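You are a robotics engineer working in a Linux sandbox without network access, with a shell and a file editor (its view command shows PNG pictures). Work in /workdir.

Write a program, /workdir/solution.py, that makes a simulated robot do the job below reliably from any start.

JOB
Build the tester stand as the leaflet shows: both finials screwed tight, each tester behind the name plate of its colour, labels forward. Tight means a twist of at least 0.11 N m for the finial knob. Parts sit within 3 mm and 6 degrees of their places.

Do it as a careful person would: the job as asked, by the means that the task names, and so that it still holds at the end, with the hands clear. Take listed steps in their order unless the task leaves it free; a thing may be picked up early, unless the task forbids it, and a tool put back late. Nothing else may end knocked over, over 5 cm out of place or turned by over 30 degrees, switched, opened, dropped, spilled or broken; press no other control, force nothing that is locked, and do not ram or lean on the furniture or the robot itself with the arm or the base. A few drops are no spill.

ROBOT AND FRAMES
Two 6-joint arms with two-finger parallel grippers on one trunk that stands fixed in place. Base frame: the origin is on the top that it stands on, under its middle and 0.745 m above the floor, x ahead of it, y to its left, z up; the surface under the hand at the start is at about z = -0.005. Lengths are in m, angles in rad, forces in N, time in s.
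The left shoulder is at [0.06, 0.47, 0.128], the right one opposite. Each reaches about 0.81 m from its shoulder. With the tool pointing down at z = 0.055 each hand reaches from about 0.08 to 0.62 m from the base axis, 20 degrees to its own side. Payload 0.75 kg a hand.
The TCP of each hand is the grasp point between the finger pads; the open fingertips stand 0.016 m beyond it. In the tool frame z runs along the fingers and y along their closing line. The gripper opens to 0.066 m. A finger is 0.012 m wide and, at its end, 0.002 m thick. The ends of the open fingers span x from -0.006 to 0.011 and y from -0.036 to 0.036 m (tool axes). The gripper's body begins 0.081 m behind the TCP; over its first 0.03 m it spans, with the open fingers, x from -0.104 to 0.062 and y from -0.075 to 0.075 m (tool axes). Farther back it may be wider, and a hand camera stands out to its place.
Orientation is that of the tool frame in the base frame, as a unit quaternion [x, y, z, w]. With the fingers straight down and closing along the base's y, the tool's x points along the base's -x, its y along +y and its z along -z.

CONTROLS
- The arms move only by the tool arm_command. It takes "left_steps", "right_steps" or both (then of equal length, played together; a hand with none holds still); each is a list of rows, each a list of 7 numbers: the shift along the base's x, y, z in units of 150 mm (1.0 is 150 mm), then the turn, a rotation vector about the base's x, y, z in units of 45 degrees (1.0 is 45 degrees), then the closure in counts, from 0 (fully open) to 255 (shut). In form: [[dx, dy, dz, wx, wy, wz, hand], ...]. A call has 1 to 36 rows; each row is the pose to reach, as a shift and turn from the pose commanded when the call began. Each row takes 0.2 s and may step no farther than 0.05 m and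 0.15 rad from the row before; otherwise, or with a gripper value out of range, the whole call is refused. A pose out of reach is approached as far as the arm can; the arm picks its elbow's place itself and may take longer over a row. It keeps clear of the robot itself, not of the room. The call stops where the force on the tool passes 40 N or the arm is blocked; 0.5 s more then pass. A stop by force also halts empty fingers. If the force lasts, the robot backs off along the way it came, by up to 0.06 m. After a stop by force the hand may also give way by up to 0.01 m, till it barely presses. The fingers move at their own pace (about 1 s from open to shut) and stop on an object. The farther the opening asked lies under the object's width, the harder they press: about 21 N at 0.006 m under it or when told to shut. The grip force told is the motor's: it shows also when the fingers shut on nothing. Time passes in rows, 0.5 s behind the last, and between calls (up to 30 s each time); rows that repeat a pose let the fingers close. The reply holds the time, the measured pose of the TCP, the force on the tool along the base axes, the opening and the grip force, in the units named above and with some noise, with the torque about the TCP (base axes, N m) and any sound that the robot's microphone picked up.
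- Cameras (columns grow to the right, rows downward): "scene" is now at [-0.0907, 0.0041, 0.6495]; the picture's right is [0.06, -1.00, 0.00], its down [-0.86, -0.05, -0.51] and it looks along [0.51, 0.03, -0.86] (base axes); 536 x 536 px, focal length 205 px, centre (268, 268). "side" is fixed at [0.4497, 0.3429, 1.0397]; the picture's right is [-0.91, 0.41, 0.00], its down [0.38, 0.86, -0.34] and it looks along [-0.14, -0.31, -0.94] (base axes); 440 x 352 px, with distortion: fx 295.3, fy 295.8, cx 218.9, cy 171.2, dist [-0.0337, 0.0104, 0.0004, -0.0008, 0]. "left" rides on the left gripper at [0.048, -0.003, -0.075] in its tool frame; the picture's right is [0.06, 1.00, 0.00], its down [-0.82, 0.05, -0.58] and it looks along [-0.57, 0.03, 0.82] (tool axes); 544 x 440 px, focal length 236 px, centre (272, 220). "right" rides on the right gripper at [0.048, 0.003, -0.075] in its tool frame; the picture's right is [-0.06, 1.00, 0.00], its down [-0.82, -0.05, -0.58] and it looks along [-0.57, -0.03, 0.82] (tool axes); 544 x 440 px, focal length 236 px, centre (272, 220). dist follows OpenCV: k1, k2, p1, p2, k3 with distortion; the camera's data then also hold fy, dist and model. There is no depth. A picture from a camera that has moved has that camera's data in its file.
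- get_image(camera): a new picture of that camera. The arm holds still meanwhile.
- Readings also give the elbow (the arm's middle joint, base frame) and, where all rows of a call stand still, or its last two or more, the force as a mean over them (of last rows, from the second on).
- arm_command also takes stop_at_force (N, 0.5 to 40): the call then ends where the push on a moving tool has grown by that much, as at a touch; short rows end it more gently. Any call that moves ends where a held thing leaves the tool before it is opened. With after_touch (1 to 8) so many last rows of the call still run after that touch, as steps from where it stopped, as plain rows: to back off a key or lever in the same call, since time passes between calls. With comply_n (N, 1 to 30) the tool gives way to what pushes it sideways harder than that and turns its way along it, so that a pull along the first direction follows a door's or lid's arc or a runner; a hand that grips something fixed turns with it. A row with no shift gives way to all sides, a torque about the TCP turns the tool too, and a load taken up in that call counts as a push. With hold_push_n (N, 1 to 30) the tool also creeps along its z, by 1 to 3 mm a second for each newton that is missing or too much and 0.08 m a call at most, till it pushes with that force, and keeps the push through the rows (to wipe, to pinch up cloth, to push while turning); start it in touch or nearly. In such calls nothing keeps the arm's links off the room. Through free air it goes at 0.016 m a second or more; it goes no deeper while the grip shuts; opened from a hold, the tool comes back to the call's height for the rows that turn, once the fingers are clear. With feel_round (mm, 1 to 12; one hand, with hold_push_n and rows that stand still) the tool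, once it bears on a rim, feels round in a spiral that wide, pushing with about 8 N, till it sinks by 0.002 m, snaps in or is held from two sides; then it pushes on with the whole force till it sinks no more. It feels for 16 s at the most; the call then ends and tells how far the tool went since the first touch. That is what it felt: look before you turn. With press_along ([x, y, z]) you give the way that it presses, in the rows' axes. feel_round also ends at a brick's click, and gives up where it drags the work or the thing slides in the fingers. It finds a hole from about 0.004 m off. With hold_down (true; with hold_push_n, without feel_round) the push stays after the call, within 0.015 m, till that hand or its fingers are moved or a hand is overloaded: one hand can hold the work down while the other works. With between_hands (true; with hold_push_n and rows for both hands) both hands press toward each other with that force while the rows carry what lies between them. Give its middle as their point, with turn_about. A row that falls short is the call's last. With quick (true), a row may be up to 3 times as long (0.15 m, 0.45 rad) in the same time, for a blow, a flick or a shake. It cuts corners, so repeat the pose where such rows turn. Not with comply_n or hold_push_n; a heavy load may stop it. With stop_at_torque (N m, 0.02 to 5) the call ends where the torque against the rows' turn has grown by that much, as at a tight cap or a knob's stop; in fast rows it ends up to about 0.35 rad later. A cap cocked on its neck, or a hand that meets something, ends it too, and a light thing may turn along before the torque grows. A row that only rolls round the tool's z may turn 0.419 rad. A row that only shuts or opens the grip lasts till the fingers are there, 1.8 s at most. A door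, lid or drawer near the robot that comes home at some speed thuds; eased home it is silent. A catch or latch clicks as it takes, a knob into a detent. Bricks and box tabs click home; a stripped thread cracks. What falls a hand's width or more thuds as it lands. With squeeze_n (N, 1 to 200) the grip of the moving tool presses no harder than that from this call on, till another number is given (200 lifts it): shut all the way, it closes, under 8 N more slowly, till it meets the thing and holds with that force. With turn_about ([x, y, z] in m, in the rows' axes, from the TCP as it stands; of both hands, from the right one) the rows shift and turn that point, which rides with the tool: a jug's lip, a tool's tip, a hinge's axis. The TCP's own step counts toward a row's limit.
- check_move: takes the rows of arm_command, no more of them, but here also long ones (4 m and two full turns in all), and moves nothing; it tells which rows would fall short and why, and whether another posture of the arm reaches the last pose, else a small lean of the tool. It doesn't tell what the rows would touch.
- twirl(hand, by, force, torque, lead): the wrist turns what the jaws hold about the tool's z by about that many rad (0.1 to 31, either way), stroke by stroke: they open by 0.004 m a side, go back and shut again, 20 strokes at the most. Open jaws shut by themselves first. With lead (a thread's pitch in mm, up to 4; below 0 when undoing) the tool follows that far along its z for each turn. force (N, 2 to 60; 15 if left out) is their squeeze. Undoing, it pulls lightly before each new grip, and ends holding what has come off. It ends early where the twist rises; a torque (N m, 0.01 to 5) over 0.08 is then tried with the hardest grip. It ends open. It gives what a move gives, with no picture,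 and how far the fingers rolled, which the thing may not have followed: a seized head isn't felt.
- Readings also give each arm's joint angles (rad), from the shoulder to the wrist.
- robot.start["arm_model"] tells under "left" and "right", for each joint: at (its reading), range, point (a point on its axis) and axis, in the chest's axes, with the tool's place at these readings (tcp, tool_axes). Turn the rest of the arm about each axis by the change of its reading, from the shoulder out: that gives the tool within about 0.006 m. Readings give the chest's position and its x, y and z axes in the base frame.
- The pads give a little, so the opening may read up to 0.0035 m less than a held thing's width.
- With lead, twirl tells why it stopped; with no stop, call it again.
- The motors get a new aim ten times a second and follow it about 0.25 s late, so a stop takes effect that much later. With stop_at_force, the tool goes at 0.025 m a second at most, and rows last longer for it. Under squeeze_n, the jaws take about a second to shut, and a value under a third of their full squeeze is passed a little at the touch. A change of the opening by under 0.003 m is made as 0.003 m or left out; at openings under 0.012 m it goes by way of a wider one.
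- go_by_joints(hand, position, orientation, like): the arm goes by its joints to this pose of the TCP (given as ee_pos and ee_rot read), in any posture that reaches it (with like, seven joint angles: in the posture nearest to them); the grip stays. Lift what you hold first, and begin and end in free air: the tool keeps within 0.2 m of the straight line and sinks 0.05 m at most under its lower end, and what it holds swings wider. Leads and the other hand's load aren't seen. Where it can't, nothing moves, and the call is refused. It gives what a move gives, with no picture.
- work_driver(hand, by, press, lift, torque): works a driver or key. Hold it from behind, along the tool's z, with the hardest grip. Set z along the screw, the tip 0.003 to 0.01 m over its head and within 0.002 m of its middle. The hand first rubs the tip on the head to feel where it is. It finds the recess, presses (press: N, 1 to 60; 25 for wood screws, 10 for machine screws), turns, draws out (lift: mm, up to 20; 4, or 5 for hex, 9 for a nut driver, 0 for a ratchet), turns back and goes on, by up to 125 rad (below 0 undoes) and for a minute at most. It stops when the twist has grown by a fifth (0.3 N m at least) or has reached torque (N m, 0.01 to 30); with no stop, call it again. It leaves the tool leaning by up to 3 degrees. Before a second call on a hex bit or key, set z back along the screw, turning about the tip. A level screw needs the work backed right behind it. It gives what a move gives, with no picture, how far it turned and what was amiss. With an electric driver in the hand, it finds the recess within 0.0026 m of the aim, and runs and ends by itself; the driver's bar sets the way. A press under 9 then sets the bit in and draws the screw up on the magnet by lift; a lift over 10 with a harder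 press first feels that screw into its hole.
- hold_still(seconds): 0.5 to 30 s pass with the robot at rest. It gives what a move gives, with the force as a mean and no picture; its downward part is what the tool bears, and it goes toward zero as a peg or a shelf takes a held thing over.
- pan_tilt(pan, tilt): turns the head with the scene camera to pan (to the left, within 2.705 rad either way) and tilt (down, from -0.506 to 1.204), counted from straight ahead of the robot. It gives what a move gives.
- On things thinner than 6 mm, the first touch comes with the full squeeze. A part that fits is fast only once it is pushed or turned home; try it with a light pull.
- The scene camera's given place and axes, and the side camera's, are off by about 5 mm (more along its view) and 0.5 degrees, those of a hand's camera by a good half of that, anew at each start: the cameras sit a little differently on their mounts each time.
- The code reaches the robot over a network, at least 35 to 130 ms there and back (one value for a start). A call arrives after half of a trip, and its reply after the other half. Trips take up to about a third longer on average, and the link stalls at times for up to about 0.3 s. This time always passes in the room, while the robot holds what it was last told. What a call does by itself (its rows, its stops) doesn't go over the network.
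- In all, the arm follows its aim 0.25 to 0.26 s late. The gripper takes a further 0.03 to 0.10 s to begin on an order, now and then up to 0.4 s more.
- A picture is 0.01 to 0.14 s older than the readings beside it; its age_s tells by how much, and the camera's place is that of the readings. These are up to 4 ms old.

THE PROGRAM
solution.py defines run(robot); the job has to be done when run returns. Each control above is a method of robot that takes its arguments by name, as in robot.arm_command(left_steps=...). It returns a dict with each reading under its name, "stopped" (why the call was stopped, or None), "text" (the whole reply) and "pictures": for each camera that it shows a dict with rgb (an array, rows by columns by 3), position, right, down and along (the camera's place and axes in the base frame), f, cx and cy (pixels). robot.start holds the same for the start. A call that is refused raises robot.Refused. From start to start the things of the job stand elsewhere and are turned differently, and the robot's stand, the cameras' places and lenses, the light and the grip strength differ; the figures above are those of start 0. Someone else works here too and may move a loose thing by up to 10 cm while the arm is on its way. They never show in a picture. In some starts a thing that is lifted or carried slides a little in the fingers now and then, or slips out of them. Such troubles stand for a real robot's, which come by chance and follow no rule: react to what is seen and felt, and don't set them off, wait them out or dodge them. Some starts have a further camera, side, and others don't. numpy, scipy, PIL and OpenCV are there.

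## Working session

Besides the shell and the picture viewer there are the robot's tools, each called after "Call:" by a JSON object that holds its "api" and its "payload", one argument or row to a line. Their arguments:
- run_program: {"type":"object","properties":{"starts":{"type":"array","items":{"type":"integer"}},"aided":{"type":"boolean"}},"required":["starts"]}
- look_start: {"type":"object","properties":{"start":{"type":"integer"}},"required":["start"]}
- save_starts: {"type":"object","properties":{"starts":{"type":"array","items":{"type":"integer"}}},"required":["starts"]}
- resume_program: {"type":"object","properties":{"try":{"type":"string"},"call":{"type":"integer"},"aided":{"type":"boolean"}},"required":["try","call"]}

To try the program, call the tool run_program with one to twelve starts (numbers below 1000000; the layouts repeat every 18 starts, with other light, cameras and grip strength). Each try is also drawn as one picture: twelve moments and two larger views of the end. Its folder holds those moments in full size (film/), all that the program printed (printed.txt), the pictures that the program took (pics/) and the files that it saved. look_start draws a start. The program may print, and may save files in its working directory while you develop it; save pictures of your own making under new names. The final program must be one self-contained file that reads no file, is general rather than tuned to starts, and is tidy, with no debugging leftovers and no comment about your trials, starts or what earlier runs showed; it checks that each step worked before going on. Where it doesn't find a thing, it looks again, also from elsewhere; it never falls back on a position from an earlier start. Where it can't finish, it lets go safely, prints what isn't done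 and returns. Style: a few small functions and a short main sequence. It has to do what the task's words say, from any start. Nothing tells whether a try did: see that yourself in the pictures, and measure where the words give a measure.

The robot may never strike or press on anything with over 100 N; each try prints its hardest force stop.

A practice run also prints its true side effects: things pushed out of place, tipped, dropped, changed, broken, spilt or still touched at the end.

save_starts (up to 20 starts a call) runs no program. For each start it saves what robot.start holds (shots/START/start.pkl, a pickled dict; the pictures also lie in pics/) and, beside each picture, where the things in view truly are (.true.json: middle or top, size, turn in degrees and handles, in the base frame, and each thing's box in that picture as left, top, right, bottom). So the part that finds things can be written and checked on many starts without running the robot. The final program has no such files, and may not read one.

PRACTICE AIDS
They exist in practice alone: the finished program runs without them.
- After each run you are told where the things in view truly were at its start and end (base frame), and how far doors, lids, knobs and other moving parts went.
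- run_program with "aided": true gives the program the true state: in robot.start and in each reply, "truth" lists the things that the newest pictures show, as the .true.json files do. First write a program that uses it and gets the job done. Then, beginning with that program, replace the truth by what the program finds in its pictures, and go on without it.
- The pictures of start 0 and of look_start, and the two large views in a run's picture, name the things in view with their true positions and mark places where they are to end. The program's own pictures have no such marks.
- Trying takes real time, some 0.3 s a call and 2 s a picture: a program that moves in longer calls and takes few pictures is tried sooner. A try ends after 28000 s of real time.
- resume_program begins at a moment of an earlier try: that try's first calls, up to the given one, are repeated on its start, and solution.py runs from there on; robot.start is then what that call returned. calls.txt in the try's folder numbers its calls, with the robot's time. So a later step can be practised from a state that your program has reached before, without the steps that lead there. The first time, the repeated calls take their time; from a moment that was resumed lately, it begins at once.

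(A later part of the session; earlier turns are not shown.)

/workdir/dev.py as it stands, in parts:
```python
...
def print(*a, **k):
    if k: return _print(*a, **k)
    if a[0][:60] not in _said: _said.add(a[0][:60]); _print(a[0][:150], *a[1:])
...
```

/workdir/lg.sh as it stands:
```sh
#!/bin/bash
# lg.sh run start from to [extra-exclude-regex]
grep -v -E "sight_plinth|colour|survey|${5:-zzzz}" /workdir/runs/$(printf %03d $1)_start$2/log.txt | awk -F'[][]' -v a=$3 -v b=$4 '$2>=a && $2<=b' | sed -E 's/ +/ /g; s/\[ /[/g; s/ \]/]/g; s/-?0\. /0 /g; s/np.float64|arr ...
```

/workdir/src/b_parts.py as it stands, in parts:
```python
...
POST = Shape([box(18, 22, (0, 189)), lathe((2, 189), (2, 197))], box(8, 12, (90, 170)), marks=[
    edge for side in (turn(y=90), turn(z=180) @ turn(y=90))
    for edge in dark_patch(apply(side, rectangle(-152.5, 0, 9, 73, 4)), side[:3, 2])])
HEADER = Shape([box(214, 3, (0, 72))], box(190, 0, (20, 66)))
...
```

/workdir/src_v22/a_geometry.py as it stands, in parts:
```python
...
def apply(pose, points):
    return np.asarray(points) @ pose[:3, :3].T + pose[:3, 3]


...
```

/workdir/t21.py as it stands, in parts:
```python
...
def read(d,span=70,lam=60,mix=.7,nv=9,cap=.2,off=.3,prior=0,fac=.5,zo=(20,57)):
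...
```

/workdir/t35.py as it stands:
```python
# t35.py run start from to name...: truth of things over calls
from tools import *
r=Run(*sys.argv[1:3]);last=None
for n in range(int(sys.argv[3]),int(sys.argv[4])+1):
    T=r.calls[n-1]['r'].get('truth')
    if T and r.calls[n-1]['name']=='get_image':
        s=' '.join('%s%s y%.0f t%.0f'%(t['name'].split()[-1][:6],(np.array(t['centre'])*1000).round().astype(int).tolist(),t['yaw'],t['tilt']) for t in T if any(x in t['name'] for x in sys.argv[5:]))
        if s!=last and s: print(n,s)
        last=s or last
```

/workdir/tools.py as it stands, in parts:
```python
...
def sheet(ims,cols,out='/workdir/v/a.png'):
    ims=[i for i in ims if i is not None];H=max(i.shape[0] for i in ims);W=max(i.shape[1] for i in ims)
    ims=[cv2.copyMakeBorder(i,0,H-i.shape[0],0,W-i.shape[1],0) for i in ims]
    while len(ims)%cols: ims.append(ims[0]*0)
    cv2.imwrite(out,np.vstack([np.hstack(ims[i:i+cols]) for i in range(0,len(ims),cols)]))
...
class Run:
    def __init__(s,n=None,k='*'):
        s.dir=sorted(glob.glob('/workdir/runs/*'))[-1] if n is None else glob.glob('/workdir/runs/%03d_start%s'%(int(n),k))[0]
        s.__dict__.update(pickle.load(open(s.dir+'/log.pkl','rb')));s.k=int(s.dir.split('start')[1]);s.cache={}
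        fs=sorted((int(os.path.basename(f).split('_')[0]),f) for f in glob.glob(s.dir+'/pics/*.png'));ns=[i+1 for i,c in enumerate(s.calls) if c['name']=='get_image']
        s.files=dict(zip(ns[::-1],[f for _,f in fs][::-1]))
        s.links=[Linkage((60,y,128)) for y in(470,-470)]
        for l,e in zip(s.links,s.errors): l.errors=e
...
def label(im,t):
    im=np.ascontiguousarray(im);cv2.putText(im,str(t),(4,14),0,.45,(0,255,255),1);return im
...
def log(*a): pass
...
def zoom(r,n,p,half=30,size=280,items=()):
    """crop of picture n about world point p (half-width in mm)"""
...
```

Call:
{"api": "run_program", "payload": {
  "starts": [33,36,37,38,40,42,45,48],
  "aided": true
}}

```text
start 33: the program ran to its end; ended at 4202 s after 1821 calls; force stops 0; side effects: none; picture: runs/024_start33/film.png
truly, at the start (base frame, m): display plinth middle [0.298, 0.049, 0.015], turned 166.0 degrees; riser middle [0.375, 0.316, 0.031], turned -96.0 degrees; display post middle [0.417, -0.175, 0.102], turned -91.0 degrees; display post middle [0.416, -0.325, 0.102], turned -91.0 degrees; header card middle [0.447, 0.309, 0.039], turned -96.0 degrees; name plate middle [0.293, 0.253, 0.017], turned -96.0 degrees; tester middle [0.276, -0.288, 0.057], turned -56.0 degrees; name plate middle [0.232, 0.292, 0.017], turned -96.0 degrees; tester middle [0.342, -0.174, 0.057], turned -66.0 degrees; name plate middle [0.308, 0.396, 0.017], turned -96.0 degrees; tester middle [0.341, -0.324, 0.057], turned -81.0 degrees; name plate middle [0.24, 0.371, 0.017], turned -96.0 degrees; tester middle [0.341, -0.249, 0.057], turned -121.0 degrees; name plate middle [0.301, 0.324, 0.017], turned -96.0 degrees; tester middle [0.277, -0.208, 0.057], turned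 -106.0 degrees; blotter cup middle [0.446, -0.082, 0.014], turned -47.0 degrees
truly, at the end (base frame, m): display plinth middle [0.221, 0.042, 0.015], turned 119.0 degrees; riser middle [0.2, 0.03, 0.042], turned 119.0 degrees; display post middle [0.105, 0.106, 0.104], turned -62.0 degrees; display post middle [0.215, -0.09, 0.104], turned 118.0 degrees; header card middle [0.126, -0.061, 0.008], turned 116.0 degrees; name plate middle [0.32, 0.012, 0.035], turned 119.0 degrees; tester middle [0.29, -0.005, 0.059], turned 120.0 degrees; name plate middle [0.283, 0.077, 0.035], turned 119.0 degrees; tester middle [0.254, 0.06, 0.059], turned 116.0 degrees; name plate middle [0.318, 0.267, 0.015], turned 161.0 degrees; tester middle [0.217, 0.126, 0.059], turned 117.0 degrees; name plate middle [0.248, -0.017, 0.064], turned 119.0 degrees; tester middle [0.262, -0.1, 0.038], turned 106.0 degrees; name plate middle [0.186, 0.095, 0.064], turned 119.0 degrees; tester middle [0.162, 0.082, 0.088], turned 116.0 degrees; blotter cup middle [0.194, 0.027, 0.091], turned 65.0 degrees
Trouble: dropped right post.
Trouble: dropped green plate.
Trouble: no hand can bring the green plate to its place.
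Trouble: no hand can bring the header card to its place.
DEV SKIPS header card
Trouble: the green plate has shifted in the fingers.
DEV SKIPS green plate
Trouble: dropped amber plate.
Trouble: dropped blue tester.
Trouble: the blue tester is not to be found.
Trouble: no hand can bring the blue tester to its place.
Trouble: the blue tester is not where it should be.
DEV SKIPS blue tester
Trouble: dropped amber tester.
The stand is built.

start 36: the program ran to its end; ended at 3061 s after 1470 calls; force stops 0; side effects: none; picture: runs/024_start36/film.png
truly, at the start (base frame, m): display plinth middle [0.223, 0.002, 0.01], turned 82.0 degrees; riser middle [0.313, 0.385, 0.026], turned -102.0 degrees; display post middle [0.394, -0.207, 0.096], turned -93.0 degrees; display post middle [0.387, -0.357, 0.096], turned -93.0 degrees; header card middle [0.397, 0.286, 0.034], turned -90.0 degrees; name plate middle [0.25, 0.214, 0.012], turned -90.0 degrees; tester middle [0.249, -0.316, 0.052], turned -58.0 degrees; name plate middle [0.185, 0.246, 0.012], turned -90.0 degrees; tester middle [0.319, -0.204, 0.052], turned -68.0 degrees; name plate middle [0.251, 0.358, 0.012], turned -90.0 degrees; tester middle [0.312, -0.354, 0.052], turned -83.0 degrees; name plate middle [0.186, 0.326, 0.012], turned -90.0 degrees; tester middle [0.326, -0.262, 0.052], turned -8.0 degrees; name plate middle [0.25, 0.286, 0.012], turned -90.0 degrees; tester middle [0.253, -0.236, 0.052], turned -108.0 degrees; blotter cup middle [0.477, -0.317, 0.008], turned 87.0 degrees
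truly, at the end (base frame, m): display plinth middle [0.223, 0.002, 0.01], turned 82.0 degrees; riser middle [0.199, 0.006, 0.037], turned 82.0 degrees; display post middle [0.139, -0.099, 0.098], turned -99.0 degrees; display post middle [0.169, 0.123, 0.098], turned 81.0 degrees; header card middle [0.154, 0.012, 0.151], turned 82.0 degrees; name plate middle [0.285, -0.082, 0.03], turned 82.0 degrees; tester middle [0.25, -0.077, 0.054], turned 81.0 degrees; name plate middle [0.294, -0.007, 0.03], turned 82.0 degrees; tester middle [0.26, -0.002, 0.054], turned 80.0 degrees; name plate middle [0.304, 0.067, 0.03], turned 83.0 degrees; tester middle [0.269, 0.072, 0.054], turned 81.0 degrees; name plate middle [0.204, 0.275, 0.009], turned -80.0 degrees; tester middle [0.182, -0.056, 0.083], turned 83.0 degrees; name plate middle [0.227, 0.066, 0.059], turned 82.0 degrees; tester middle [0.2, 0.071, 0.083], turned 79.0 degrees; blotter cup middle [0.191, 0.008, 0.086], turned -34.0 degrees
Trouble: dropped left post.
Trouble: dropped blue plate.
Trouble: the fingers missed the blue plate.
DEV SKIPS blue plate
Trouble: dropped green plate.
Trouble: dropped amber tester.
Trouble: the right arm did not get there (out of reach).
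Trouble: dropped green tester.
The stand is built.

start 37: the program ran to its end; ended at 5267 s after 2540 calls; force stops 0; side effects: none; picture: runs/024_start37/film.png
truly, at the start (base frame, m): display plinth middle [0.344, -0.106, 0.009], turned -88.0 degrees; riser middle [0.372, 0.178, 0.025], turned -92.0 degrees; display post middle [0.427, -0.319, 0.096], turned -95.0 degrees; display post middle [0.414, -0.468, 0.096], turned -95.0 degrees; header card middle [0.444, 0.175, 0.033], turned -92.0 degrees; name plate middle [0.295, 0.108, 0.011], turned -92.0 degrees; tester middle [0.294, -0.414, 0.051], turned 174.0 degrees; name plate middle [0.231, 0.143, 0.011], turned -92.0 degrees; tester middle [0.34, -0.297, 0.051], turned 92.0 degrees; name plate middle [0.3, 0.252, 0.011], turned -92.0 degrees; tester middle [0.339, -0.461, 0.051], turned -85.0 degrees; name plate middle [0.234, 0.223, 0.011], turned -92.0 degrees; tester middle [0.346, -0.386, 0.051], turned -125.0 degrees; name plate middle [0.297, 0.18, 0.011], turned -92.0 degrees; tester middle [0.283, -0.323, 0.051], turned -38.0 degrees; blotter cup middle [0.416, -0.414, 0.054], turned 144.0 degrees
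truly, at the end (base frame, m): display plinth middle [0.15, -0.079, 0.009], turned -88.0 degrees; riser middle [0.176, -0.078, 0.036], turned -88.0 degrees; display post middle [0.217, 0.035, 0.098], turned 92.0 degrees; display post middle [0.223, -0.189, 0.098], turned -89.0 degrees; header card middle [0.22, -0.077, 0.15], turned -89.0 degrees; name plate middle [0.076, -0.007, 0.029], turned -89.0 degrees; tester middle [0.111, -0.006, 0.053], turned -89.0 degrees; name plate middle [0.079, -0.082, 0.029], turned -88.0 degrees; tester middle [0.113, -0.08, 0.053], turned -90.0 degrees; name plate middle [0.08, -0.155, 0.029], turned -88.0 degrees; tester middle [0.116, -0.154, 0.053], turned -88.0 degrees; name plate middle [0.249, 0.214, 0.009], turned -93.0 degrees; tester middle [0.181, -0.014, 0.082], turned -89.0 degrees; name plate middle [0.158, -0.142, 0.058], turned -88.0 degrees; tester middle [0.186, -0.141, 0.082], turned -86.0 degrees; blotter cup middle [0.184, -0.077, 0.085], turned 146.0 degrees
Trouble: the finial of the left post is not where it should be.
Trouble: dropped right post.
Trouble: the finial of the left post does not catch its thread.
Trouble: the finial of the left post has slid up between the fingers.
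DEV SKIPS finial of the left post
Trouble: dropped blue plate.
Trouble: the fingers missed the blue plate.
DEV SKIPS blue plate
Trouble: dropped pink plate.
Trouble: the pink plate has shifted in the fingers.
Trouble: dropped blue tester.
Trouble: the right arm did not get there (out of reach).
Trouble: dropped amber tester.
The stand is built.

start 38: the program ran to its end; ended at 3169 s after 1533 calls; force stops 0; side effects: none; picture: runs/024_start38/film.png
truly, at the start (base frame, m): display plinth middle [0.342, -0.011, 0.007], turned -99.0 degrees; riser middle [0.391, 0.286, 0.023], turned -89.0 degrees; display post middle [0.413, -0.22, 0.094], turned -96.0 degrees; display post middle [0.397, -0.369, 0.094], turned -96.0 degrees; header card middle [0.463, 0.287, 0.031], turned -89.0 degrees; name plate middle [0.318, 0.212, 0.009], turned -89.0 degrees; tester middle [0.272, -0.332, 0.049], turned -80.0 degrees; name plate middle [0.252, 0.243, 0.009], turned -89.0 degrees; tester middle [0.338, -0.212, 0.049], turned -71.0 degrees; name plate middle [0.315, 0.356, 0.009], turned -89.0 degrees; tester middle [0.323, -0.361, 0.049], turned -86.0 degrees; name plate middle [0.251, 0.323, 0.009], turned -89.0 degrees; tester middle [0.331, -0.286, 0.049], turned -126.0 degrees; name plate middle [0.316, 0.284, 0.009], turned -89.0 degrees; tester middle [0.27, -0.24, 0.049], turned -111.0 degrees; blotter cup middle [0.15, -0.335, 0.038], turned 163.0 degrees
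truly, at the end (base frame, m): display plinth middle [0.215, 0.0, 0.007], turned -93.0 degrees; riser middle [0.241, -0.001, 0.034], turned -93.0 degrees; display post middle [0.291, 0.108, 0.096], turned -94.0 degrees; display post middle [0.28, -0.115, 0.096], turned -94.0 degrees; header card middle [0.285, -0.003, 0.148], turned -93.0 degrees; name plate middle [0.147, 0.078, 0.027], turned -93.0 degrees; tester middle [0.182, 0.077, 0.051], turned -89.0 degrees; name plate middle [0.144, 0.003, 0.027], turned -93.0 degrees; tester middle [0.179, 0.002, 0.051], turned -90.0 degrees; name plate middle [0.14, -0.072, 0.027], turned -93.0 degrees; tester middle [0.175, -0.073, 0.051], turned -91.0 degrees; name plate middle [0.225, 0.064, 0.056], turned -93.0 degrees; tester middle [0.252, 0.063, 0.08], turned -91.0 degrees; name plate middle [0.218, -0.064, 0.056], turned -93.0 degrees; tester middle [0.245, -0.065, 0.08], turned -93.0 degrees; blotter cup middle [0.25, -0.001, 0.083], turned -111.0 degrees
Trouble: the left arm did not get there (stopped in row 8 (left hand): the held thing left the tool; the commanded pose is now the measured one).
Trouble: dropped right post.
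Trouble: dropped purple plate.
Trouble: dropped green plate.
Trouble: dropped amber tester.
Trouble: the right arm did not get there (out of reach).
Trouble: dropped pink tester.
The stand is built.

start 40: the program ran to its end; ended at 3108 s after 1549 calls; force stops 0; side effects: none; picture: runs/024_start40/film.png
truly, at the start (base frame, m): display plinth middle [0.327, 0.064, 0.009], turned -84.0 degrees; riser middle [0.357, 0.353, 0.025], turned -86.0 degrees; display post middle [0.49, -0.121, 0.095], turned -80.0 degrees; display post middle [0.515, -0.269, 0.095], turned -80.0 degrees; header card middle [0.429, 0.359, 0.033], turned -86.0 degrees; name plate middle [0.288, 0.275, 0.011], turned -86.0 degrees; tester middle [0.371, -0.258, 0.051], turned -45.0 degrees; name plate middle [0.221, 0.302, 0.011], turned -86.0 degrees; tester middle [0.416, -0.134, 0.051], turned -55.0 degrees; name plate middle [0.277, 0.419, 0.011], turned -86.0 degrees; tester middle [0.441, -0.282, 0.051], turned -70.0 degrees; name plate middle [0.214, 0.382, 0.011], turned -86.0 degrees; tester middle [0.443, -0.215, 0.051], turned 110.0 degrees; name plate middle [0.282, 0.347, 0.011], turned -86.0 degrees; tester middle [0.358, -0.179, 0.051], turned -95.0 degrees; blotter cup middle [0.522, -0.385, 0.007], turned 11.0 degrees
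truly, at the end (base frame, m): display plinth middle [0.153, 0.014, 0.009], turned -84.0 degrees; riser middle [0.178, 0.016, 0.036], turned -84.0 degrees; display post middle [0.211, 0.132, 0.097], turned -85.0 degrees; display post middle [0.234, -0.09, 0.097], turned 95.0 degrees; header card middle [0.222, 0.02, 0.15], turned -84.0 degrees; name plate middle [0.074, 0.081, 0.029], turned -84.0 degrees; tester middle [0.108, 0.085, 0.053], turned -82.0 degrees; name plate middle [0.081, 0.006, 0.029], turned -84.0 degrees; tester middle [0.117, 0.011, 0.053], turned -83.0 degrees; name plate middle [0.089, -0.068, 0.029], turned -84.0 degrees; tester middle [0.124, -0.064, 0.053], turned -84.0 degrees; name plate middle [0.152, 0.077, 0.058], turned -85.0 degrees; tester middle [0.18, 0.081, 0.082], turned -84.0 degrees; name plate middle [0.165, -0.05, 0.058], turned -84.0 degrees; tester middle [0.193, -0.046, 0.082], turned -85.0 degrees; blotter cup middle [0.187, 0.017, 0.085], turned 115.0 degrees
Trouble: dropped left post.
Trouble: dropped purple plate.
Trouble: dropped pink plate.
Trouble: dropped blue tester.
Trouble: the right arm did not get there (out of reach).
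Trouble: dropped purple tester.
The stand is built.

start 42: the program ran to its end; ended at 3480 s after 1633 calls; force stops 0; side effects: none; picture: runs/024_start42/film.png
truly, at the start (base frame, m): display plinth middle [0.317, -0.023, 0.007], turned -168.0 degrees; riser middle [0.389, 0.25, 0.023], turned -97.0 degrees; display post middle [0.438, -0.219, 0.093], turned -95.0 degrees; display post middle [0.425, -0.368, 0.093], turned -95.0 degrees; header card middle [0.46, 0.242, 0.031], turned -97.0 degrees; name plate middle [0.305, 0.188, 0.009], turned -97.0 degrees; tester middle [0.289, -0.322, 0.049], turned -60.0 degrees; name plate middle [0.245, 0.228, 0.009], turned -97.0 degrees; tester middle [0.363, -0.213, 0.049], turned -70.0 degrees; name plate middle [0.323, 0.331, 0.009], turned -97.0 degrees; tester middle [0.35, -0.362, 0.049], turned -85.0 degrees; name plate middle [0.254, 0.307, 0.009], turned -97.0 degrees; tester middle [0.357, -0.287, 0.049], turned -125.0 degrees; name plate middle [0.314, 0.26, 0.009], turned -97.0 degrees; tester middle [0.295, -0.242, 0.049], turned -110.0 degrees; blotter cup middle [0.528, -0.281, 0.005], turned -97.0 degrees
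truly, at the end (base frame, m): display plinth middle [0.25, -0.005, 0.007], turned 140.0 degrees; riser middle [0.234, -0.024, 0.034], turned 140.0 degrees; display post middle [0.119, 0.013, 0.095], turned 139.0 degrees; display post middle [0.29, -0.131, 0.095], turned 139.0 degrees; header card middle [0.205, -0.059, 0.148], turned 140.0 degrees; name plate middle [0.354, 0.001, 0.027], turned 140.0 degrees; tester middle [0.332, -0.025, 0.051], turned 138.0 degrees; name plate middle [0.296, 0.05, 0.027], turned 140.0 degrees; tester middle [0.275, 0.023, 0.051], turned 137.0 degrees; name plate middle [0.24, 0.097, 0.027], turned 140.0 degrees; tester middle [0.217, 0.071, 0.051], turned 138.0 degrees; name plate middle [0.332, 0.296, 0.006], turned -11.0 degrees; tester middle [0.309, -0.229, 0.02], turned 74.0 degrees; name plate middle [0.199, 0.031, 0.056], turned 139.0 degrees; tester middle [0.18, 0.012, 0.08], turned 138.0 degrees; blotter cup middle [0.229, -0.031, 0.083], turned -118.0 degrees
Trouble: dropped left post.
Trouble: dropped purple plate.
Trouble: dropped blue plate.
Trouble: the fingers missed the blue plate.
DEV SKIPS blue plate
Trouble: no hand can bring the blue tester to its place.
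DEV SKIPS blue tester
Trouble: dropped amber tester.
Trouble: dropped green tester.
The stand is built.

start 45: the program ran to its end; ended at 3094 s after 1487 calls; force stops 0; side effects: none; picture: runs/024_start45/film.png
truly, at the start (base frame, m): display plinth middle [0.279, -0.041, 0.015], turned -79.0 degrees; riser middle [0.321, 0.256, 0.031], turned -88.0 degrees; display post middle [0.461, -0.232, 0.102], turned -87.0 degrees; display post middle [0.469, -0.382, 0.102], turned -87.0 degrees; header card middle [0.393, 0.258, 0.039], turned -88.0 degrees; name plate middle [0.248, 0.181, 0.017], turned -88.0 degrees; tester middle [0.344, -0.374, 0.057], turned -85.0 degrees; name plate middle [0.182, 0.212, 0.017], turned -88.0 degrees; tester middle [0.372, -0.241, 0.057], turned 66.0 degrees; name plate middle [0.244, 0.325, 0.017], turned -88.0 degrees; tester middle [0.394, -0.386, 0.057], turned -77.0 degrees; name plate middle [0.18, 0.292, 0.017], turned -88.0 degrees; tester middle [0.39, -0.311, 0.057], turned -117.0 degrees; name plate middle [0.246, 0.253, 0.017], turned -88.0 degrees; tester middle [0.323, -0.275, 0.057], turned -102.0 degrees; blotter cup middle [0.435, -0.488, 0.014], turned 8.0 degrees
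truly, at the end (base frame, m): display plinth middle [0.21, -0.014, 0.015], turned -84.0 degrees; riser middle [0.236, -0.011, 0.042], turned -84.0 degrees; display post middle [0.268, 0.105, 0.104], turned -85.0 degrees; display post middle [0.292, -0.118, 0.104], turned -85.0 degrees; header card middle [0.28, -0.007, 0.156], turned -84.0 degrees; name plate middle [0.131, 0.053, 0.035], turned -84.0 degrees; tester middle [0.166, 0.057, 0.059], turned -83.0 degrees; name plate middle [0.139, -0.021, 0.035], turned -84.0 degrees; tester middle [0.4, 0.114, 0.014], turned -85.0 degrees; name plate middle [0.146, -0.097, 0.035], turned -84.0 degrees; tester middle [0.181, -0.092, 0.059], turned -86.0 degrees; name plate middle [0.21, 0.05, 0.064], turned -85.0 degrees; tester middle [0.237, 0.054, 0.088], turned -83.0 degrees; name plate middle [0.223, -0.077, 0.064], turned 95.0 degrees; tester middle [0.25, -0.073, 0.088], turned -86.0 degrees; blotter cup middle [0.244, -0.009, 0.091], turned -147.0 degrees
Trouble: the riser is not where it should be.
Trouble: dropped right post.
Trouble: dropped purple plate.
Trouble: dropped amber plate.
Trouble: dropped purple tester.
Trouble: dropped pink tester.
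Trouble: no hand can bring the pink tester to its place.
DEV SKIPS pink tester
The stand is built.

start 48: the program ran to its end; ended at 3233 s after 1574 calls; force stops 1, the hardest at 43 N; side effects: none; picture: runs/024_start48/film.png
truly, at the start (base frame, m): display plinth middle [0.284, -0.019, 0.009], turned 20.0 degrees; riser middle [0.321, 0.294, 0.025], turned -78.0 degrees; display post middle [0.436, -0.226, 0.095], turned -86.0 degrees; display post middle [0.447, -0.376, 0.095], turned -86.0 degrees; header card middle [0.392, 0.309, 0.033], turned -78.0 degrees; name plate middle [0.264, 0.208, 0.011], turned -78.0 degrees; tester middle [0.305, -0.352, 0.051], turned -51.0 degrees; name plate middle [0.193, 0.225, 0.011], turned -78.0 degrees; tester middle [0.378, -0.214, 0.051], turned 156.0 degrees; name plate middle [0.233, 0.348, 0.011], turned -78.0 degrees; tester middle [0.372, -0.382, 0.051], turned -76.0 degrees; name plate middle [0.176, 0.303, 0.011], turned -78.0 degrees; tester middle [0.367, -0.307, 0.051], turned -116.0 degrees; name plate middle [0.248, 0.278, 0.011], turned -78.0 degrees; tester middle [0.299, -0.272, 0.051], turned -101.0 degrees; blotter cup middle [0.325, -0.487, 0.007], turned -176.0 degrees
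truly, at the end (base frame, m): display plinth middle [0.22, -0.019, 0.009], turned 62.0 degrees; riser middle [0.198, -0.007, 0.036], turned 62.0 degrees; display post middle [0.105, -0.087, 0.097], turned 62.0 degrees; display post middle [0.211, 0.114, 0.097], turned -118.0 degrees; header card middle [0.158, 0.018, 0.116], turned 62.0 degrees; name plate middle [0.248, -0.119, 0.029], turned 62.0 degrees; tester middle [0.218, -0.103, 0.053], turned 62.0 degrees; name plate middle [0.284, -0.053, 0.029], turned 62.0 degrees; tester middle [0.253, -0.037, 0.053], turned 62.0 degrees; name plate middle [0.319, 0.013, 0.029], turned 62.0 degrees; tester middle [0.289, 0.03, 0.053], turned 60.0 degrees; name plate middle [0.185, -0.072, 0.058], turned 62.0 degrees; tester middle [0.161, -0.06, 0.082], turned 63.0 degrees; name plate middle [0.246, 0.041, 0.058], turned 62.0 degrees; tester middle [0.222, 0.053, 0.082], turned 62.0 degrees; blotter cup middle [0.191, -0.003, 0.085], turned 88.0 degrees
Trouble: dropped right post.
Trouble: dropped blue plate.
Trouble: no hand can bring the header card to its place.
DEV SKIPS header card
Trouble: the left arm did not get there (stopped in row 4 (left hand): the force on the tool passed its limit at 43 N (the readings are from after the
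Trouble: dropped pink plate.
Trouble: dropped blue tester.
Trouble: dropped amber tester.
The stand is built.
```

```bash
cd /workdir; for k in 33 48 37; do echo "== $k"; grep -E "TROUBLE|STOCK|INSPECTED|DROPP" runs/024_start$k/log.txt | grep -v "missing \[\]\|lost \[\]\|TROUBLE dropped" | sed -E "s/; the commanded pose is now the measured one//; s/ \['[a-z_<>]+', '.*//; s/ +/ /g" | cut -c1-130; done
```

```text
== 33
[61] INSPECTED blotter cup True
[66] INSPECTED finial of the right post True
[248] DROPPING right post travel [ 402.25 -146.35 86.57]
[294] STOCK lost ['right post']
[717] DROPPING green plate travel [310.8 278.45 78.54]
[762] STOCK lost ['green plate']
[767] INSPECTED green plate True
[769] TROUBLE no hand can bring the green plate to its place
[809] INSPECTED header card False
[809] STOCK lost ['header card']
[814] INSPECTED header card False
[821] INSPECTED header card False
[827] INSPECTED header card True
[827] TROUBLE no hand can bring the header card to its place
[861] TROUBLE no hand can bring the header card to its place
[902] INSPECTED header card True
[902] TROUBLE no hand can bring the header card to its place
[936] TROUBLE no hand can bring the header card to its place
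[936] TROUBLE skip header card
[990] TROUBLE the green plate has shifted in the fingers
[1039] INSPECTED amber plate False
[1039] STOCK lost ['green plate', 'amber plate']
[1044] INSPECTED green plate True
[1049] INSPECTED amber plate True
[1049] TROUBLE no hand can bring the green plate to its place
[1083] TROUBLE no hand can bring the green plate to its place
[1117] TROUBLE no hand can bring the green plate to its place
[1117] TROUBLE skip green plate
[1205] DROPPING amber plate transfer [276.5 241.57 44.63]
[1248] STOCK lost ['amber plate']
[1253] INSPECTED amber plate True
[1306] DROPPING blue tester travel [ 293.49 -115.86 143.2 ]
[1351] STOCK lost ['blue tester']
[1351] STOCK missing ['blue tester']
[1351] TROUBLE the blue tester is not to be found
[1389] STOCK lost ['blue tester']
[1394] INSPECTED blue tester True
[1394] TROUBLE no hand can bring the blue tester to its place
[1430] TROUBLE the blue tester is not where it should be
[1430] TROUBLE skip blue tester
[1465] STOCK lost ['blue tester']
[1465] STOCK missing ['blue tester']
[1574] DROPPING amber tester travel [ 321.7 -125.95 119.25]
[1620] STOCK lost ['blue tester', 'amber tester']
[1625] INSPECTED amber tester True
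[1625] STOCK missing ['blue tester']
[1821] STOCK lost ['blue tester']
[1821] STOCK missing ['blue tester']
== 48
[58] INSPECTED blotter cup True
[186] DROPPING right post transfer [ 448.05 -379.06 32.45]
[232] STOCK lost ['right post']
[618] DROPPING blue plate transfer [173.57 297.79 36.33]
[667] INSPECTED header card False
[667] STOCK lost ['header card', 'blue plate']
[672] INSPECTED header card False
[677] INSPECTED header card False
[682] INSPECTED header card True
[682] TROUBLE no hand can bring the header card to its place
[716] TROUBLE no hand can bring the header card to its place
[750] TROUBLE no hand can bring the header card to its place
[784] TROUBLE no hand can bring the header card to its place
[784] TROUBLE skip header card
[840] TROUBLE the left arm did not get there (stopped in row 4 (left hand): the force on the tool passed its limit at 43 N (the re
[1021] DROPPING pink plate travel [222.72 373.98 149.21]
[1066] STOCK lost ['pink plate']
[1071] INSPECTED pink plate True
[1181] DROPPING blue tester travel [ 367.99 -310.63 130.16]
[1227] STOCK lost ['blue tester']
[1391] DROPPING amber tester travel [ 303.92 -345.45 88.05]
[1437] STOCK lost ['amber tester']
== 37
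[58] INSPECTED finial of the left post True
[87] TROUBLE the finial of the left post is not where it should be
[127] STOCK lost ['finial of the left post']
[273] DROPPING right post transfer [ 418.42 -467.56 25.65]
[319] STOCK lost ['right post']
[587] TROUBLE the finial of the left post does not catch its thread
[725] TROUBLE the finial of the left post has slid up between the fingers
[937] TROUBLE the finial of the left post does not catch its thread
[1139] TROUBLE the finial of the left post does not catch its thread
[1155] TROUBLE skip finial of the left post
[1433] DROPPING blue plate travel [233.55 209.03 49.99]
[1479] STOCK lost ['blue plate']
[1488] TROUBLE the fingers missed the blue plate
[1535] TROUBLE the fingers missed the blue plate
[1585] TROUBLE the fingers missed the blue plate
[1588] TROUBLE skip blue plate
[1715] DROPPING pink plate transfer [226.28 142.16 28.74]
[1758] STOCK lost ['pink plate']
[1784] TROUBLE the pink plate has shifted in the fingers
[1930] DROPPING blue tester travel [ 341.19 -307.23 143.68]
[1976] STOCK lost ['blue tester']
[1981] INSPECTED blue tester True
[2010] TROUBLE the right arm did not get there (out of reach)
[2054] TROUBLE the right arm did not get there (out of reach)
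[2318] DROPPING amber tester travel [ 374.64 -321.64 281.66]
[2363] STOCK lost ['amber tester']
[2368] INSPECTED amber tester True
```

```bash
cd /workdir && grep -E "header card colour" runs/024_start33/log.txt | head -12 | cut -c1-110; echo; grep -E "header card colour" runs/024_start48/log.txt | head -9 | cut -c1-110; python3 t35.py 24 48 300 700 header | head -5; cat > t42.py <<'EOF'
# t42.py run start:from:to:SHAPE:half[:max] ...: views of the confirm fits
from tools import *
ims=[]
for a in sys.argv[2:]:
    k,n,m,sh,half,*mx=a.split(':');r=Run(sys.argv[1],k)
    for f in [f for f in r.fits if int(n)<=f['n']<=int(m) and f['shape']==sh][:int((mx+[2])[0])]:
        for v,_ in f['views'][:3]:
            z=zoom(r,v,apply(f['pose'],eval(sh).middle),int(half),250,[(eval(sh),f['pose'])])
            if z is not None: ims.append(label(z,'              q%.2f'%f['quality']))
sheet(ims,5)
EOF
python3 t42.py 24 33:800:809:HEADER:130 48:660:667:HEADER:130
```

```text
[55]     header card colour 0.98 q 0.87 score 0.87 6 [449.82 307.31   2.12] 1.0
[55]     header card colour 0.20 q 0.01 score 0.00 6 [285.91 -14.64 121.05] 1.0
[55]     header card colour 0.98 q 0.85 score 0.85 6 [449.32 307.24   2.03] 1.0
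[294]     header card colour 0.97 q 0.87 score 0.87 4 [448.71 307.66   2.26] 1.0
[335]     header card colour 0.45 q 0.69 score 0.69 1 [448.26 307.89   2.32] 1.0
[374]     header card colour 0.50 q 0.51 score 0.51 2 [162.53   5.02 119.98] 1.0
[762]     header card colour 0.54 q 0.27 score 0.27 3 [166.47   6.68 120.26] 1.0
[804]     header card colour 0.14 q 0.22 score 0.09 2 [167.38   7.39 120.46] 1.0
[809]     header card colour 0.02 q 0.21 score 0.01 2 [169.15   8.38 120.69] 1.0
[809]     header card colour 0.20 q 0.35 score 0.20 5 [444.59 306.11   1.35] 1.0
[809]     header card colour 0.02 q 0.23 score 0.01 4 [166.95   8.14 120.54] 1.0
[809]     header card colour 0.26 q 0.33 score 0.25 6 [ 340.16 -303.45   13.54] -0.03

[53]     header card colour 0.98 q 0.82 score 0.82 4 [390.54 308.01  -2.04] 1.0
[53]     header card colour 0.13 q 0.06 score 0.02 6 [257.09  44.71 114.99] 1.0
[53]     header card colour 0.98 q 0.82 score 0.82 4 [390.36 308.03  -2.07] 1.0
[232]     header card colour 0.97 q 0.78 score 0.78 4 [390.3  307.88  -2.1 ] 1.0
[274]     header card colour 0.80 q 0.76 score 0.76 1 [390.67 307.96  -2.07] 1.0
[315]     header card colour 0.75 q 0.73 score 0.73 1 [159.66  14.32 116.42] 1.0
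[662]     header card colour 0.50 q 0.26 score 0.26 3 [160.84  13.48 116.06] 1.0
[667]     header card colour 0.30 q 0.23 score 0.20 2 [158.51  15.53 115.83] 1.0
[667]     header card colour 0.30 q 0.40 score 0.35 6 [387.27 307.91  -2.5 ] 1.0
309 card[164, 25, 142] y62 t46
314 card[163, 24, 128] y62 t48
445 card[163, 23, 128] y62 t48
476 card[162, 23, 128] y62 t48
478 card[164, 25, 126] y62 t46
```

View /workdir/v/a.png

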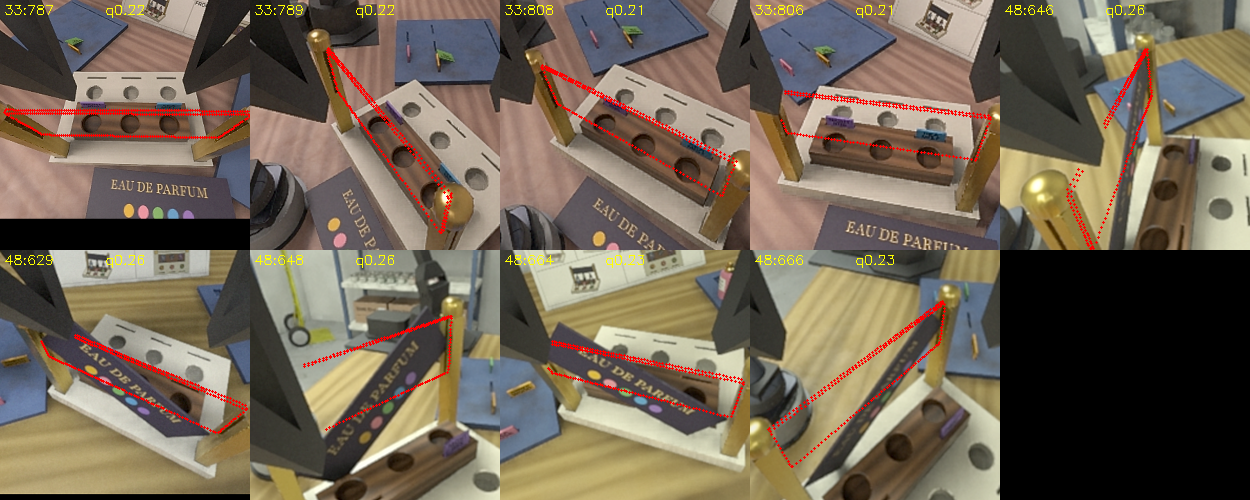

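```bash
cd /workdir && W=150 ./lg.sh 24 48 268 316 "label|confirm|PLINTH"; python3 t35.py 24 48 270 316 header post; echo; W=150 ./lg.sh 24 33 330 375 "label|confirm|PLINTH"; python3 t35.py 24 33 335 520 header post | head -12
```

```text
[271] SEEN right post | display post [111.9 70.8 88.] tilt 0 err [0.5 -0.8 0.4] yaw err 0.3
[271] plan header card 40 40 0.06
[271] move left ((0, 0, 62), 0, 3, 0) 0.03 0.06 [158.03 11.65 116.13] 1.0
[274] SEEN header card | header card [370.4 2.1 24.] tilt 0 err [0.6 1.2 -0.2] yaw err 0.9
[279] at grip [-0.54 0.51 1.18 -0.01 -0.08 0.14]
[280] gripped header card 2.0 [-0.27 1.12 0.85 0.15 -0.06 0.14]
[286] fit 366 refit POST q 0.66 n 241 [0.01 0.25 0 -0.11 0.23 -0.]
[286] fit 367 refit POST q 0.64 n 153 [-0.12 0.16 0 -0.14 0.07 -0.]
[286] HELD header card | header card [-2.6 66.6 244.] tilt 0 err [-2.5 0.8 -0.5] yaw err -0.3
[294] hover [1.52 1.28 73.31 0.5 -0.04 0.14]
[295] sink 7 [0.6 -0.1 -6.3] [1.1, -10.6, 6.7]
[296] sink 14 [-0.4 -1.2 -12.9] [3.1, -11.3, 7.1]
[297] sink 21 [-1.2 -2.3 -21.] [0.3, -11.3, 6.8]
[298] sink 28 [-1.9 -2.1 -28.5] [0.6, -11.5, 6.3]
[299] sink 35 [-1.9 -2.3 -34.5] [0.1, -11.0, 5.4]
[300] sink 42 [-2.2 -2.3 -41.8] [-0.2, -12.1, 5.1]
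[301] sink 49 [-3. -2. -48.4] [1.1, -11.1, 5.1]
[302] sink 56 [-2.9 -1.5 -56.7] [0.1, -10.9, 4.9]
[303] sink 63 [-1.9 -1.2 -62.9] [0.7, -8.7, 3.1]
[304] sink 70 [-1.7 -0.6 -70.3] [0.8, -7.6, 4.0]
[305] sink 77 [-1.3 -0.7 -76.7] [1.4, -10.2, 4.1]
[306] sink 84 [-1.4 -1. -82.9] [1.1, -7.5, 4.7]
[307] sink 91 [-1. -0.4 -90.4] [1.0, -5.9, 1.6]
[310] fit 373 refit POST q 0.69 n 241 [-0.06 0.3 0 -0.13 0.27 -0.]
[310] fit 374 refit POST q 0.48 n 181 [0.23 -0.07 0 -0.74 -0.02 -0.]
[310] HELD header card | header card [12.6 70.1 133.] tilt 46 err [-9.9 0.4 -11.7] yaw err 1.1
[310] down header card aside 0.7 above -20.4 [-0.65 0.03 -20.7 0.2 0.72 0.52]
[315] fit 380 refit POST q 0.69 n 240 [-0.08 0.27 0 -0.05 0.08 -0.]
[315] fit 381 refit POST q 0.59 n 219 [-0.38 0.07 0 0.55 -0.06 0.]
[315] SEEN header card | header card [11.2 70.5 119.] tilt 48 err [-8.3 -0.8 23.] yaw err 0.7
[315] plan finial of the left post 8 2 0.1
[315] move right ((0, 0, 13), 0, 24, 0) 0.05 0.1 [108.26 -84.62 189.26] 1.0
270 post[106, -85, 97] y62 t0 post[210, 113, 97] y-118 t0 card[392, 309, 33] y-78 t0
284 post[106, -85, 97] y62 t0 post[210, 113, 97] y-118 t0 card[160, 10, 253] y62 t0
309 post[106, -85, 97] y62 t0 post[211, 114, 97] y-118 t1 card[164, 25, 142] y62 t46
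314 post[106, -85, 97] y62 t0 post[211, 113, 97] y-118 t1 card[163, 24, 128] y62 t48

[331] SEEN right post | display post [112.2 70.4 89.] tilt 0 err [-1. -0.2 -0.4] yaw err -179.6
[331] plan header card 40 38 0.06
[331] move left ((0, 0, 62), 0, 3, 180) 0.03 0.06 [163.67 5.91 120.09] 1.0
[335] SEEN header card | header card [124. -327.1 24.] tilt 0 err [-1.2 -0.4 0.2] yaw err 0.5
[341] at grip [0.01 0.36 -0.54 0.52 0.1 0.24]
[342] gripped header card 1.9 [0.52 0.08 -0.52 0.34 -0.06 -0.07]
[348] fit 460 refit POST q 0.64 n 137 [-0.9 -0.06 0 0.09 -0.58 0.]
[348] fit 461 refit POST q 0.65 n 95 [-0.69 0.64 0 -0.2 0.2 -0.]
[348] HELD header card | header card [-4.2 68.7 243.] tilt 0 err [0.3 0.6 0.3] yaw err -0.6
[353] hover [-0.41 -0.16 76.86 -0.49 -0.17 -0.19]
[354] sink 7 [-0.3 -0.1 -4.8] [2.9, -9.6, 6.4]
[355] sink 14 [-0.3 0.3 -8.1] [2.0, -7.3, 5.8]
[356] sink 21 [-0.8 -0.1 -14.1] [1.9, -6.8, 7.0]
[357] sink 28 [-1.1 1. -22.2] [1.4, -7.8, 5.9]
[358] sink 35 [-1.8 0.7 -31.3] [-1.1, -0.9, 5.6]
[359] sink 42 [-1.7 -0.3 -39.] [0.0, 1.0, 6.0]
[360] sink 49 [-2. -0.1 -47.9] [-1.0, -1.0, 4.8]
[361] sink 56 [-1.8 -0.3 -55.] [-1.2, -2.2, 4.9]
[362] sink 63 [-1.5 -0.5 -60.7] [1.3, -8.4, 3.9]
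[363] sink 70 [-1.4 -0.7 -64.6] [0.6, -6.1, 4.4]
[364] sink 77 [-1.4 -0.9 -74.3] [-0.9, 1.4, 3.9]
[365] sink 84 [-1.1 -0.8 -81.6] [-1.2, -1.3, 3.7]
[366] sink 91 [-1.4 -0.8 -87.9] [-0.6, -1.5, 4.7]
[369] fit 467 refit POST q 0.54 n 149 [0.25 -0.07 0 0.35 1. 0.]
[369] fit 468 refit POST q 0.67 n 61 [-0.46 0.43 0 0.17 0.4 -0.]
[369] HELD header card | header card [-5.4 72.7 137.] tilt 42 err [9. 1.2 -6.8] yaw err -2.1
[369] down header card aside 7.2 above -8.4 [-6.75 2.58 -11.74 1.39 1.17 -1.8]
[374] fit 474 refit POST q 0.62 n 220 [0.44 0.9 0 0.02 -0.18 -0.]
[374] fit 475 refit POST q 0.67 n 76 [0.07 0.02 0 -0.19 0.09 0.]
[374] SEEN header card | header card [-5.4 72.7 118.] tilt 47 err [4.9 -0.8 23.9] yaw err -0.6
[374] plan finial of the left post 8 2 0.25
[374] move right ((0, 0, 10), 0, 24, 0) 0.17 0.25 [218.64 -92.23 193.9] 1.0
335 post[105, 106, 104] y-61 t0 post[215, -90, 104] y119 t0 card[447, 309, 39] y-96 t0
346 post[105, 106, 104] y-61 t0 post[215, -90, 104] y119 t0 card[163, 5, 258] y120 t0
368 post[105, 105, 104] y-61 t0 post[216, -91, 104] y119 t1 card[160, 2, 152] y119 t42
373 post[105, 105, 104] y-61 t0 post[215, -90, 104] y119 t0 card[160, 2, 133] y119 t47
403 post[105, 105, 104] y-61 t0 post[216, -90, 112] y119 t1 card[126, -61, 8] y116 t90
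405 post[105, 105, 104] y-61 t0 post[215, -90, 113] y119 t0 card[126, -61, 8] y116 t90
499 post[105, 105, 104] y-61 t0 post[215, -90, 104] y118 t0 card[126, -61, 8] y116 t90
```

```bash
cd /workdir; cat > t43.py <<'EOF'
from tools import *
import re
ims=[]
for d in sorted(glob.glob('runs/02[234]*')):
    if not os.path.exists(d+'/log.pkl'): continue
    r=Run(int(d[5:8]),d.split('start')[1]);L=open(d+'/log.txt').read().split('\n');o=[];on=False
    for l in L:
        l=re.sub(r' +',' ',l).replace('[ ','[').replace(' ]',']')
        if 'HELD header' in l:
            n=int(l[1:l.index(']')]);on=True;o.append('t'+l.split('tilt ')[1].replace('yaw err ','').replace('err ',''))
            if len(o)==1:
                P=[f for f in r.fits if f['n']==n and f['shape']=='POST'];pl=[f for f in r.fits if f['n']==n and 'PLINTH' in f['shape']][0]['pose']
                o.append('posts'+str(np.round([apply(inv(pl)@f['pose'],(0,0,180))[:2]-(x,70) for f,x in zip(P,(-112,112))],1).ravel().tolist()))
                f=[f for f in r.fits if f['n']==n and f['shape']=='HEADER'][0]
                o.append('eye'+str(apply(inv(f['pose']),f['views'][-1][1][:3,3]).astype(int).tolist()))
                if r.k in(33,48,36,40): ims+=[zoom(r,v,apply(f['pose'],(0,0,10)),150,330,[(HEADER,f['pose'])]+[(POST,p['pose']) for p in P]) for v,_ in f['views']]
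        elif on and 'down header' in l: o.append('above'+l.split('above')[1].split('[')[0])
    print(r.k,*o)
sheet(ims,4)
EOF
python3 t43.py | sed 's/, / /g' | cut -c1-260
```

```text
19 t1 [-1.7 2.2 0.1] -0.2 posts[-1.0 1.0 -0.2 0.1] eye[163 -181 98] t0 [-1.9 1.1 0.8] -0.1 above 0.7 
20 t1 [1.4 0.3 -0.3] 0.1 posts[-0.8 0.9 -0.4 0.6] eye[102 -216 115] t1 [1.5 0.7 0.3] -0.3 above -0.3 
22 t1 [-0.4 -0.6 -0.6] -0.5 posts[-0.9 0.5 0.1 0.3] eye[149 -239 23] t0 [-1.2 0.3 -0.6] -0.2 above -0.4 
23 t1 [0.8 -0.1 0.9] -0.2 posts[-0.0 1.1 -0.1 1.0] eye[186 -175 99] t0 [0.6 0.3 1.2] -0.0 above 2.2 
24 t2 [0.8 1.2 0.1] -0.3 posts[0.1 0.6 0.4 0.6] eye[128 249 28] t1 [-0.5 1.3 0.2] -0.4 above -0.7 
26 t0 [0.5 0.6 0.3] -0.2 posts[0.2 0.1 -0.5 0.5] eye[139 -196 103] t1 [0.4 0.5 1.5] -0.1 above 1.0 
28 t0 [0.2 -0.1 -0.7] 0.7 posts[0.4 -1.0 -1.0 -0.3] eye[102 -221 105] t1 [0.2 -0.3 0.8] -0.2 above 0.4 
30 t1 [0.8 1.6 -0.4] -0.0 posts[0.0 1.3 0.2 0.5] eye[-146 -269 97] t0 [1.4 1.1 -0.6] 0.1 above -1.3 
18 t1 [-0.8 0.5 1.2] -0.1 posts[1.1 -1.3 -0.9 0.3] eye[-185 144 120] t0 [0.5 -0. 1.1] -0.5 above 0.2 
21 t0 [-1.2 1. 0.1] -0.0 posts[-2.3 0.2 -0.8 0.4] eye[212 -142 107] t0 [0.3 0.3 -1.2] -0.3 above -0.5 
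25 t1 [0.3 -0.9 0.3] 0.1 posts[-0.4 -0.7 -0.9 -0.4] eye[109 -220 98] t1 [0.4 -0.8 1.] 0.0 above 0.1 
27 t0 [2.3 -0.7 0.5] -0.2 posts[-0.1 0.4 -0.0 -0.9] eye[129 -210 105] t1 [-1.4 -0.4 1.7] 0.1 above 1.1 
29 t1 [-1.5 0.6 0.] -0.5 posts[-1.1 -0.1 -0.2 -0.1] eye[126 -213 106] t0 [0.4 -0.9 1.1] 0.1 above 0.1 
31 t1 [0.2 0.6 0.4] 0.0 posts[0.2 0.5 -0.1 1.3] eye[152 -203 99] t0 [-0.2 0.5 0.4] 0.1 above -0.2 
32 t1 [-2.1 -0.3 2.] 0.5 posts[-0.7 1.3 -2.1 0.2] eye[-183 -164 95] t0 [-0.1 -0.4 2.2] 0.7 above 1.6 
34 t1 [-0.8 1. -1.2] 0.2 posts[-0.7 0.3 -0.4 -0.1] eye[212 -149 95] t0 [-0.6 0.3 -1.9] 0.4 above -1.5 
35 t0 [1.3 0.4 0.5] -0.9 posts[-0.4 0.3 -0.4 1.3] eye[137 -203 101] t0 [2. 0.4 0.8] -0.9 above 0.5 
33 t0 [0.3 0.6 0.3] -0.6 posts[0.9 2.4 0.6 -0.4] eye[-7 293 87] t42 [9. 1.2 -6.8] -2.1 above -8.4 
36 t1 [-1.3 0.2 0.8] 0.1 posts[0.4 -2.0 1.0 -0.9] eye[-203 195 61] t1 [-0.5 0. 0.5] -0.7 above -0.0 
37 t0 [-1.1 0.1 -0.1] 0.8 posts[-0.2 0.1 -0.9 0.6] eye[161 -189 104] t0 [-0.1 -0.3 0.2] -0.1 above -0.4 
38 t0 [-0. 0.2 -0.3] 0.3 posts[-1.8 1.2 -0.2 0.3] eye[137 -211 103] t0 [0.7 -0.3 0.7] -0.2 above -0.1 
40 t0 [-0.5 -0.4 0.9] 0.6 posts[-1.6 1.2 -0.1 0.4] eye[116 -214 128] t1 [-0.1 -0.5 1.5] -0.2 above 1.2 
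42 t1 [1.6 0.7 0.8] 0.2 posts[0.9 0.7 -0.1 -0.0] eye[153 233 74] t1 [-0.2 0.8 1.] -0.2 above 0.4 
45 t0 [-0.6 -1.3 0.1] 0.4 posts[0.4 0.0 -0.3 0.0] eye[136 -210 110] t1 [0.7 -0.6 1.8] 0.0 above 1.3 
48 t0 [-2.5 0.8 -0.5] -0.3 posts[1.8 -0.4 0.9 0.6] eye[-272 122 15] t46 [-9.9 0.4 -11.7] 1.1 above -20.4 
```

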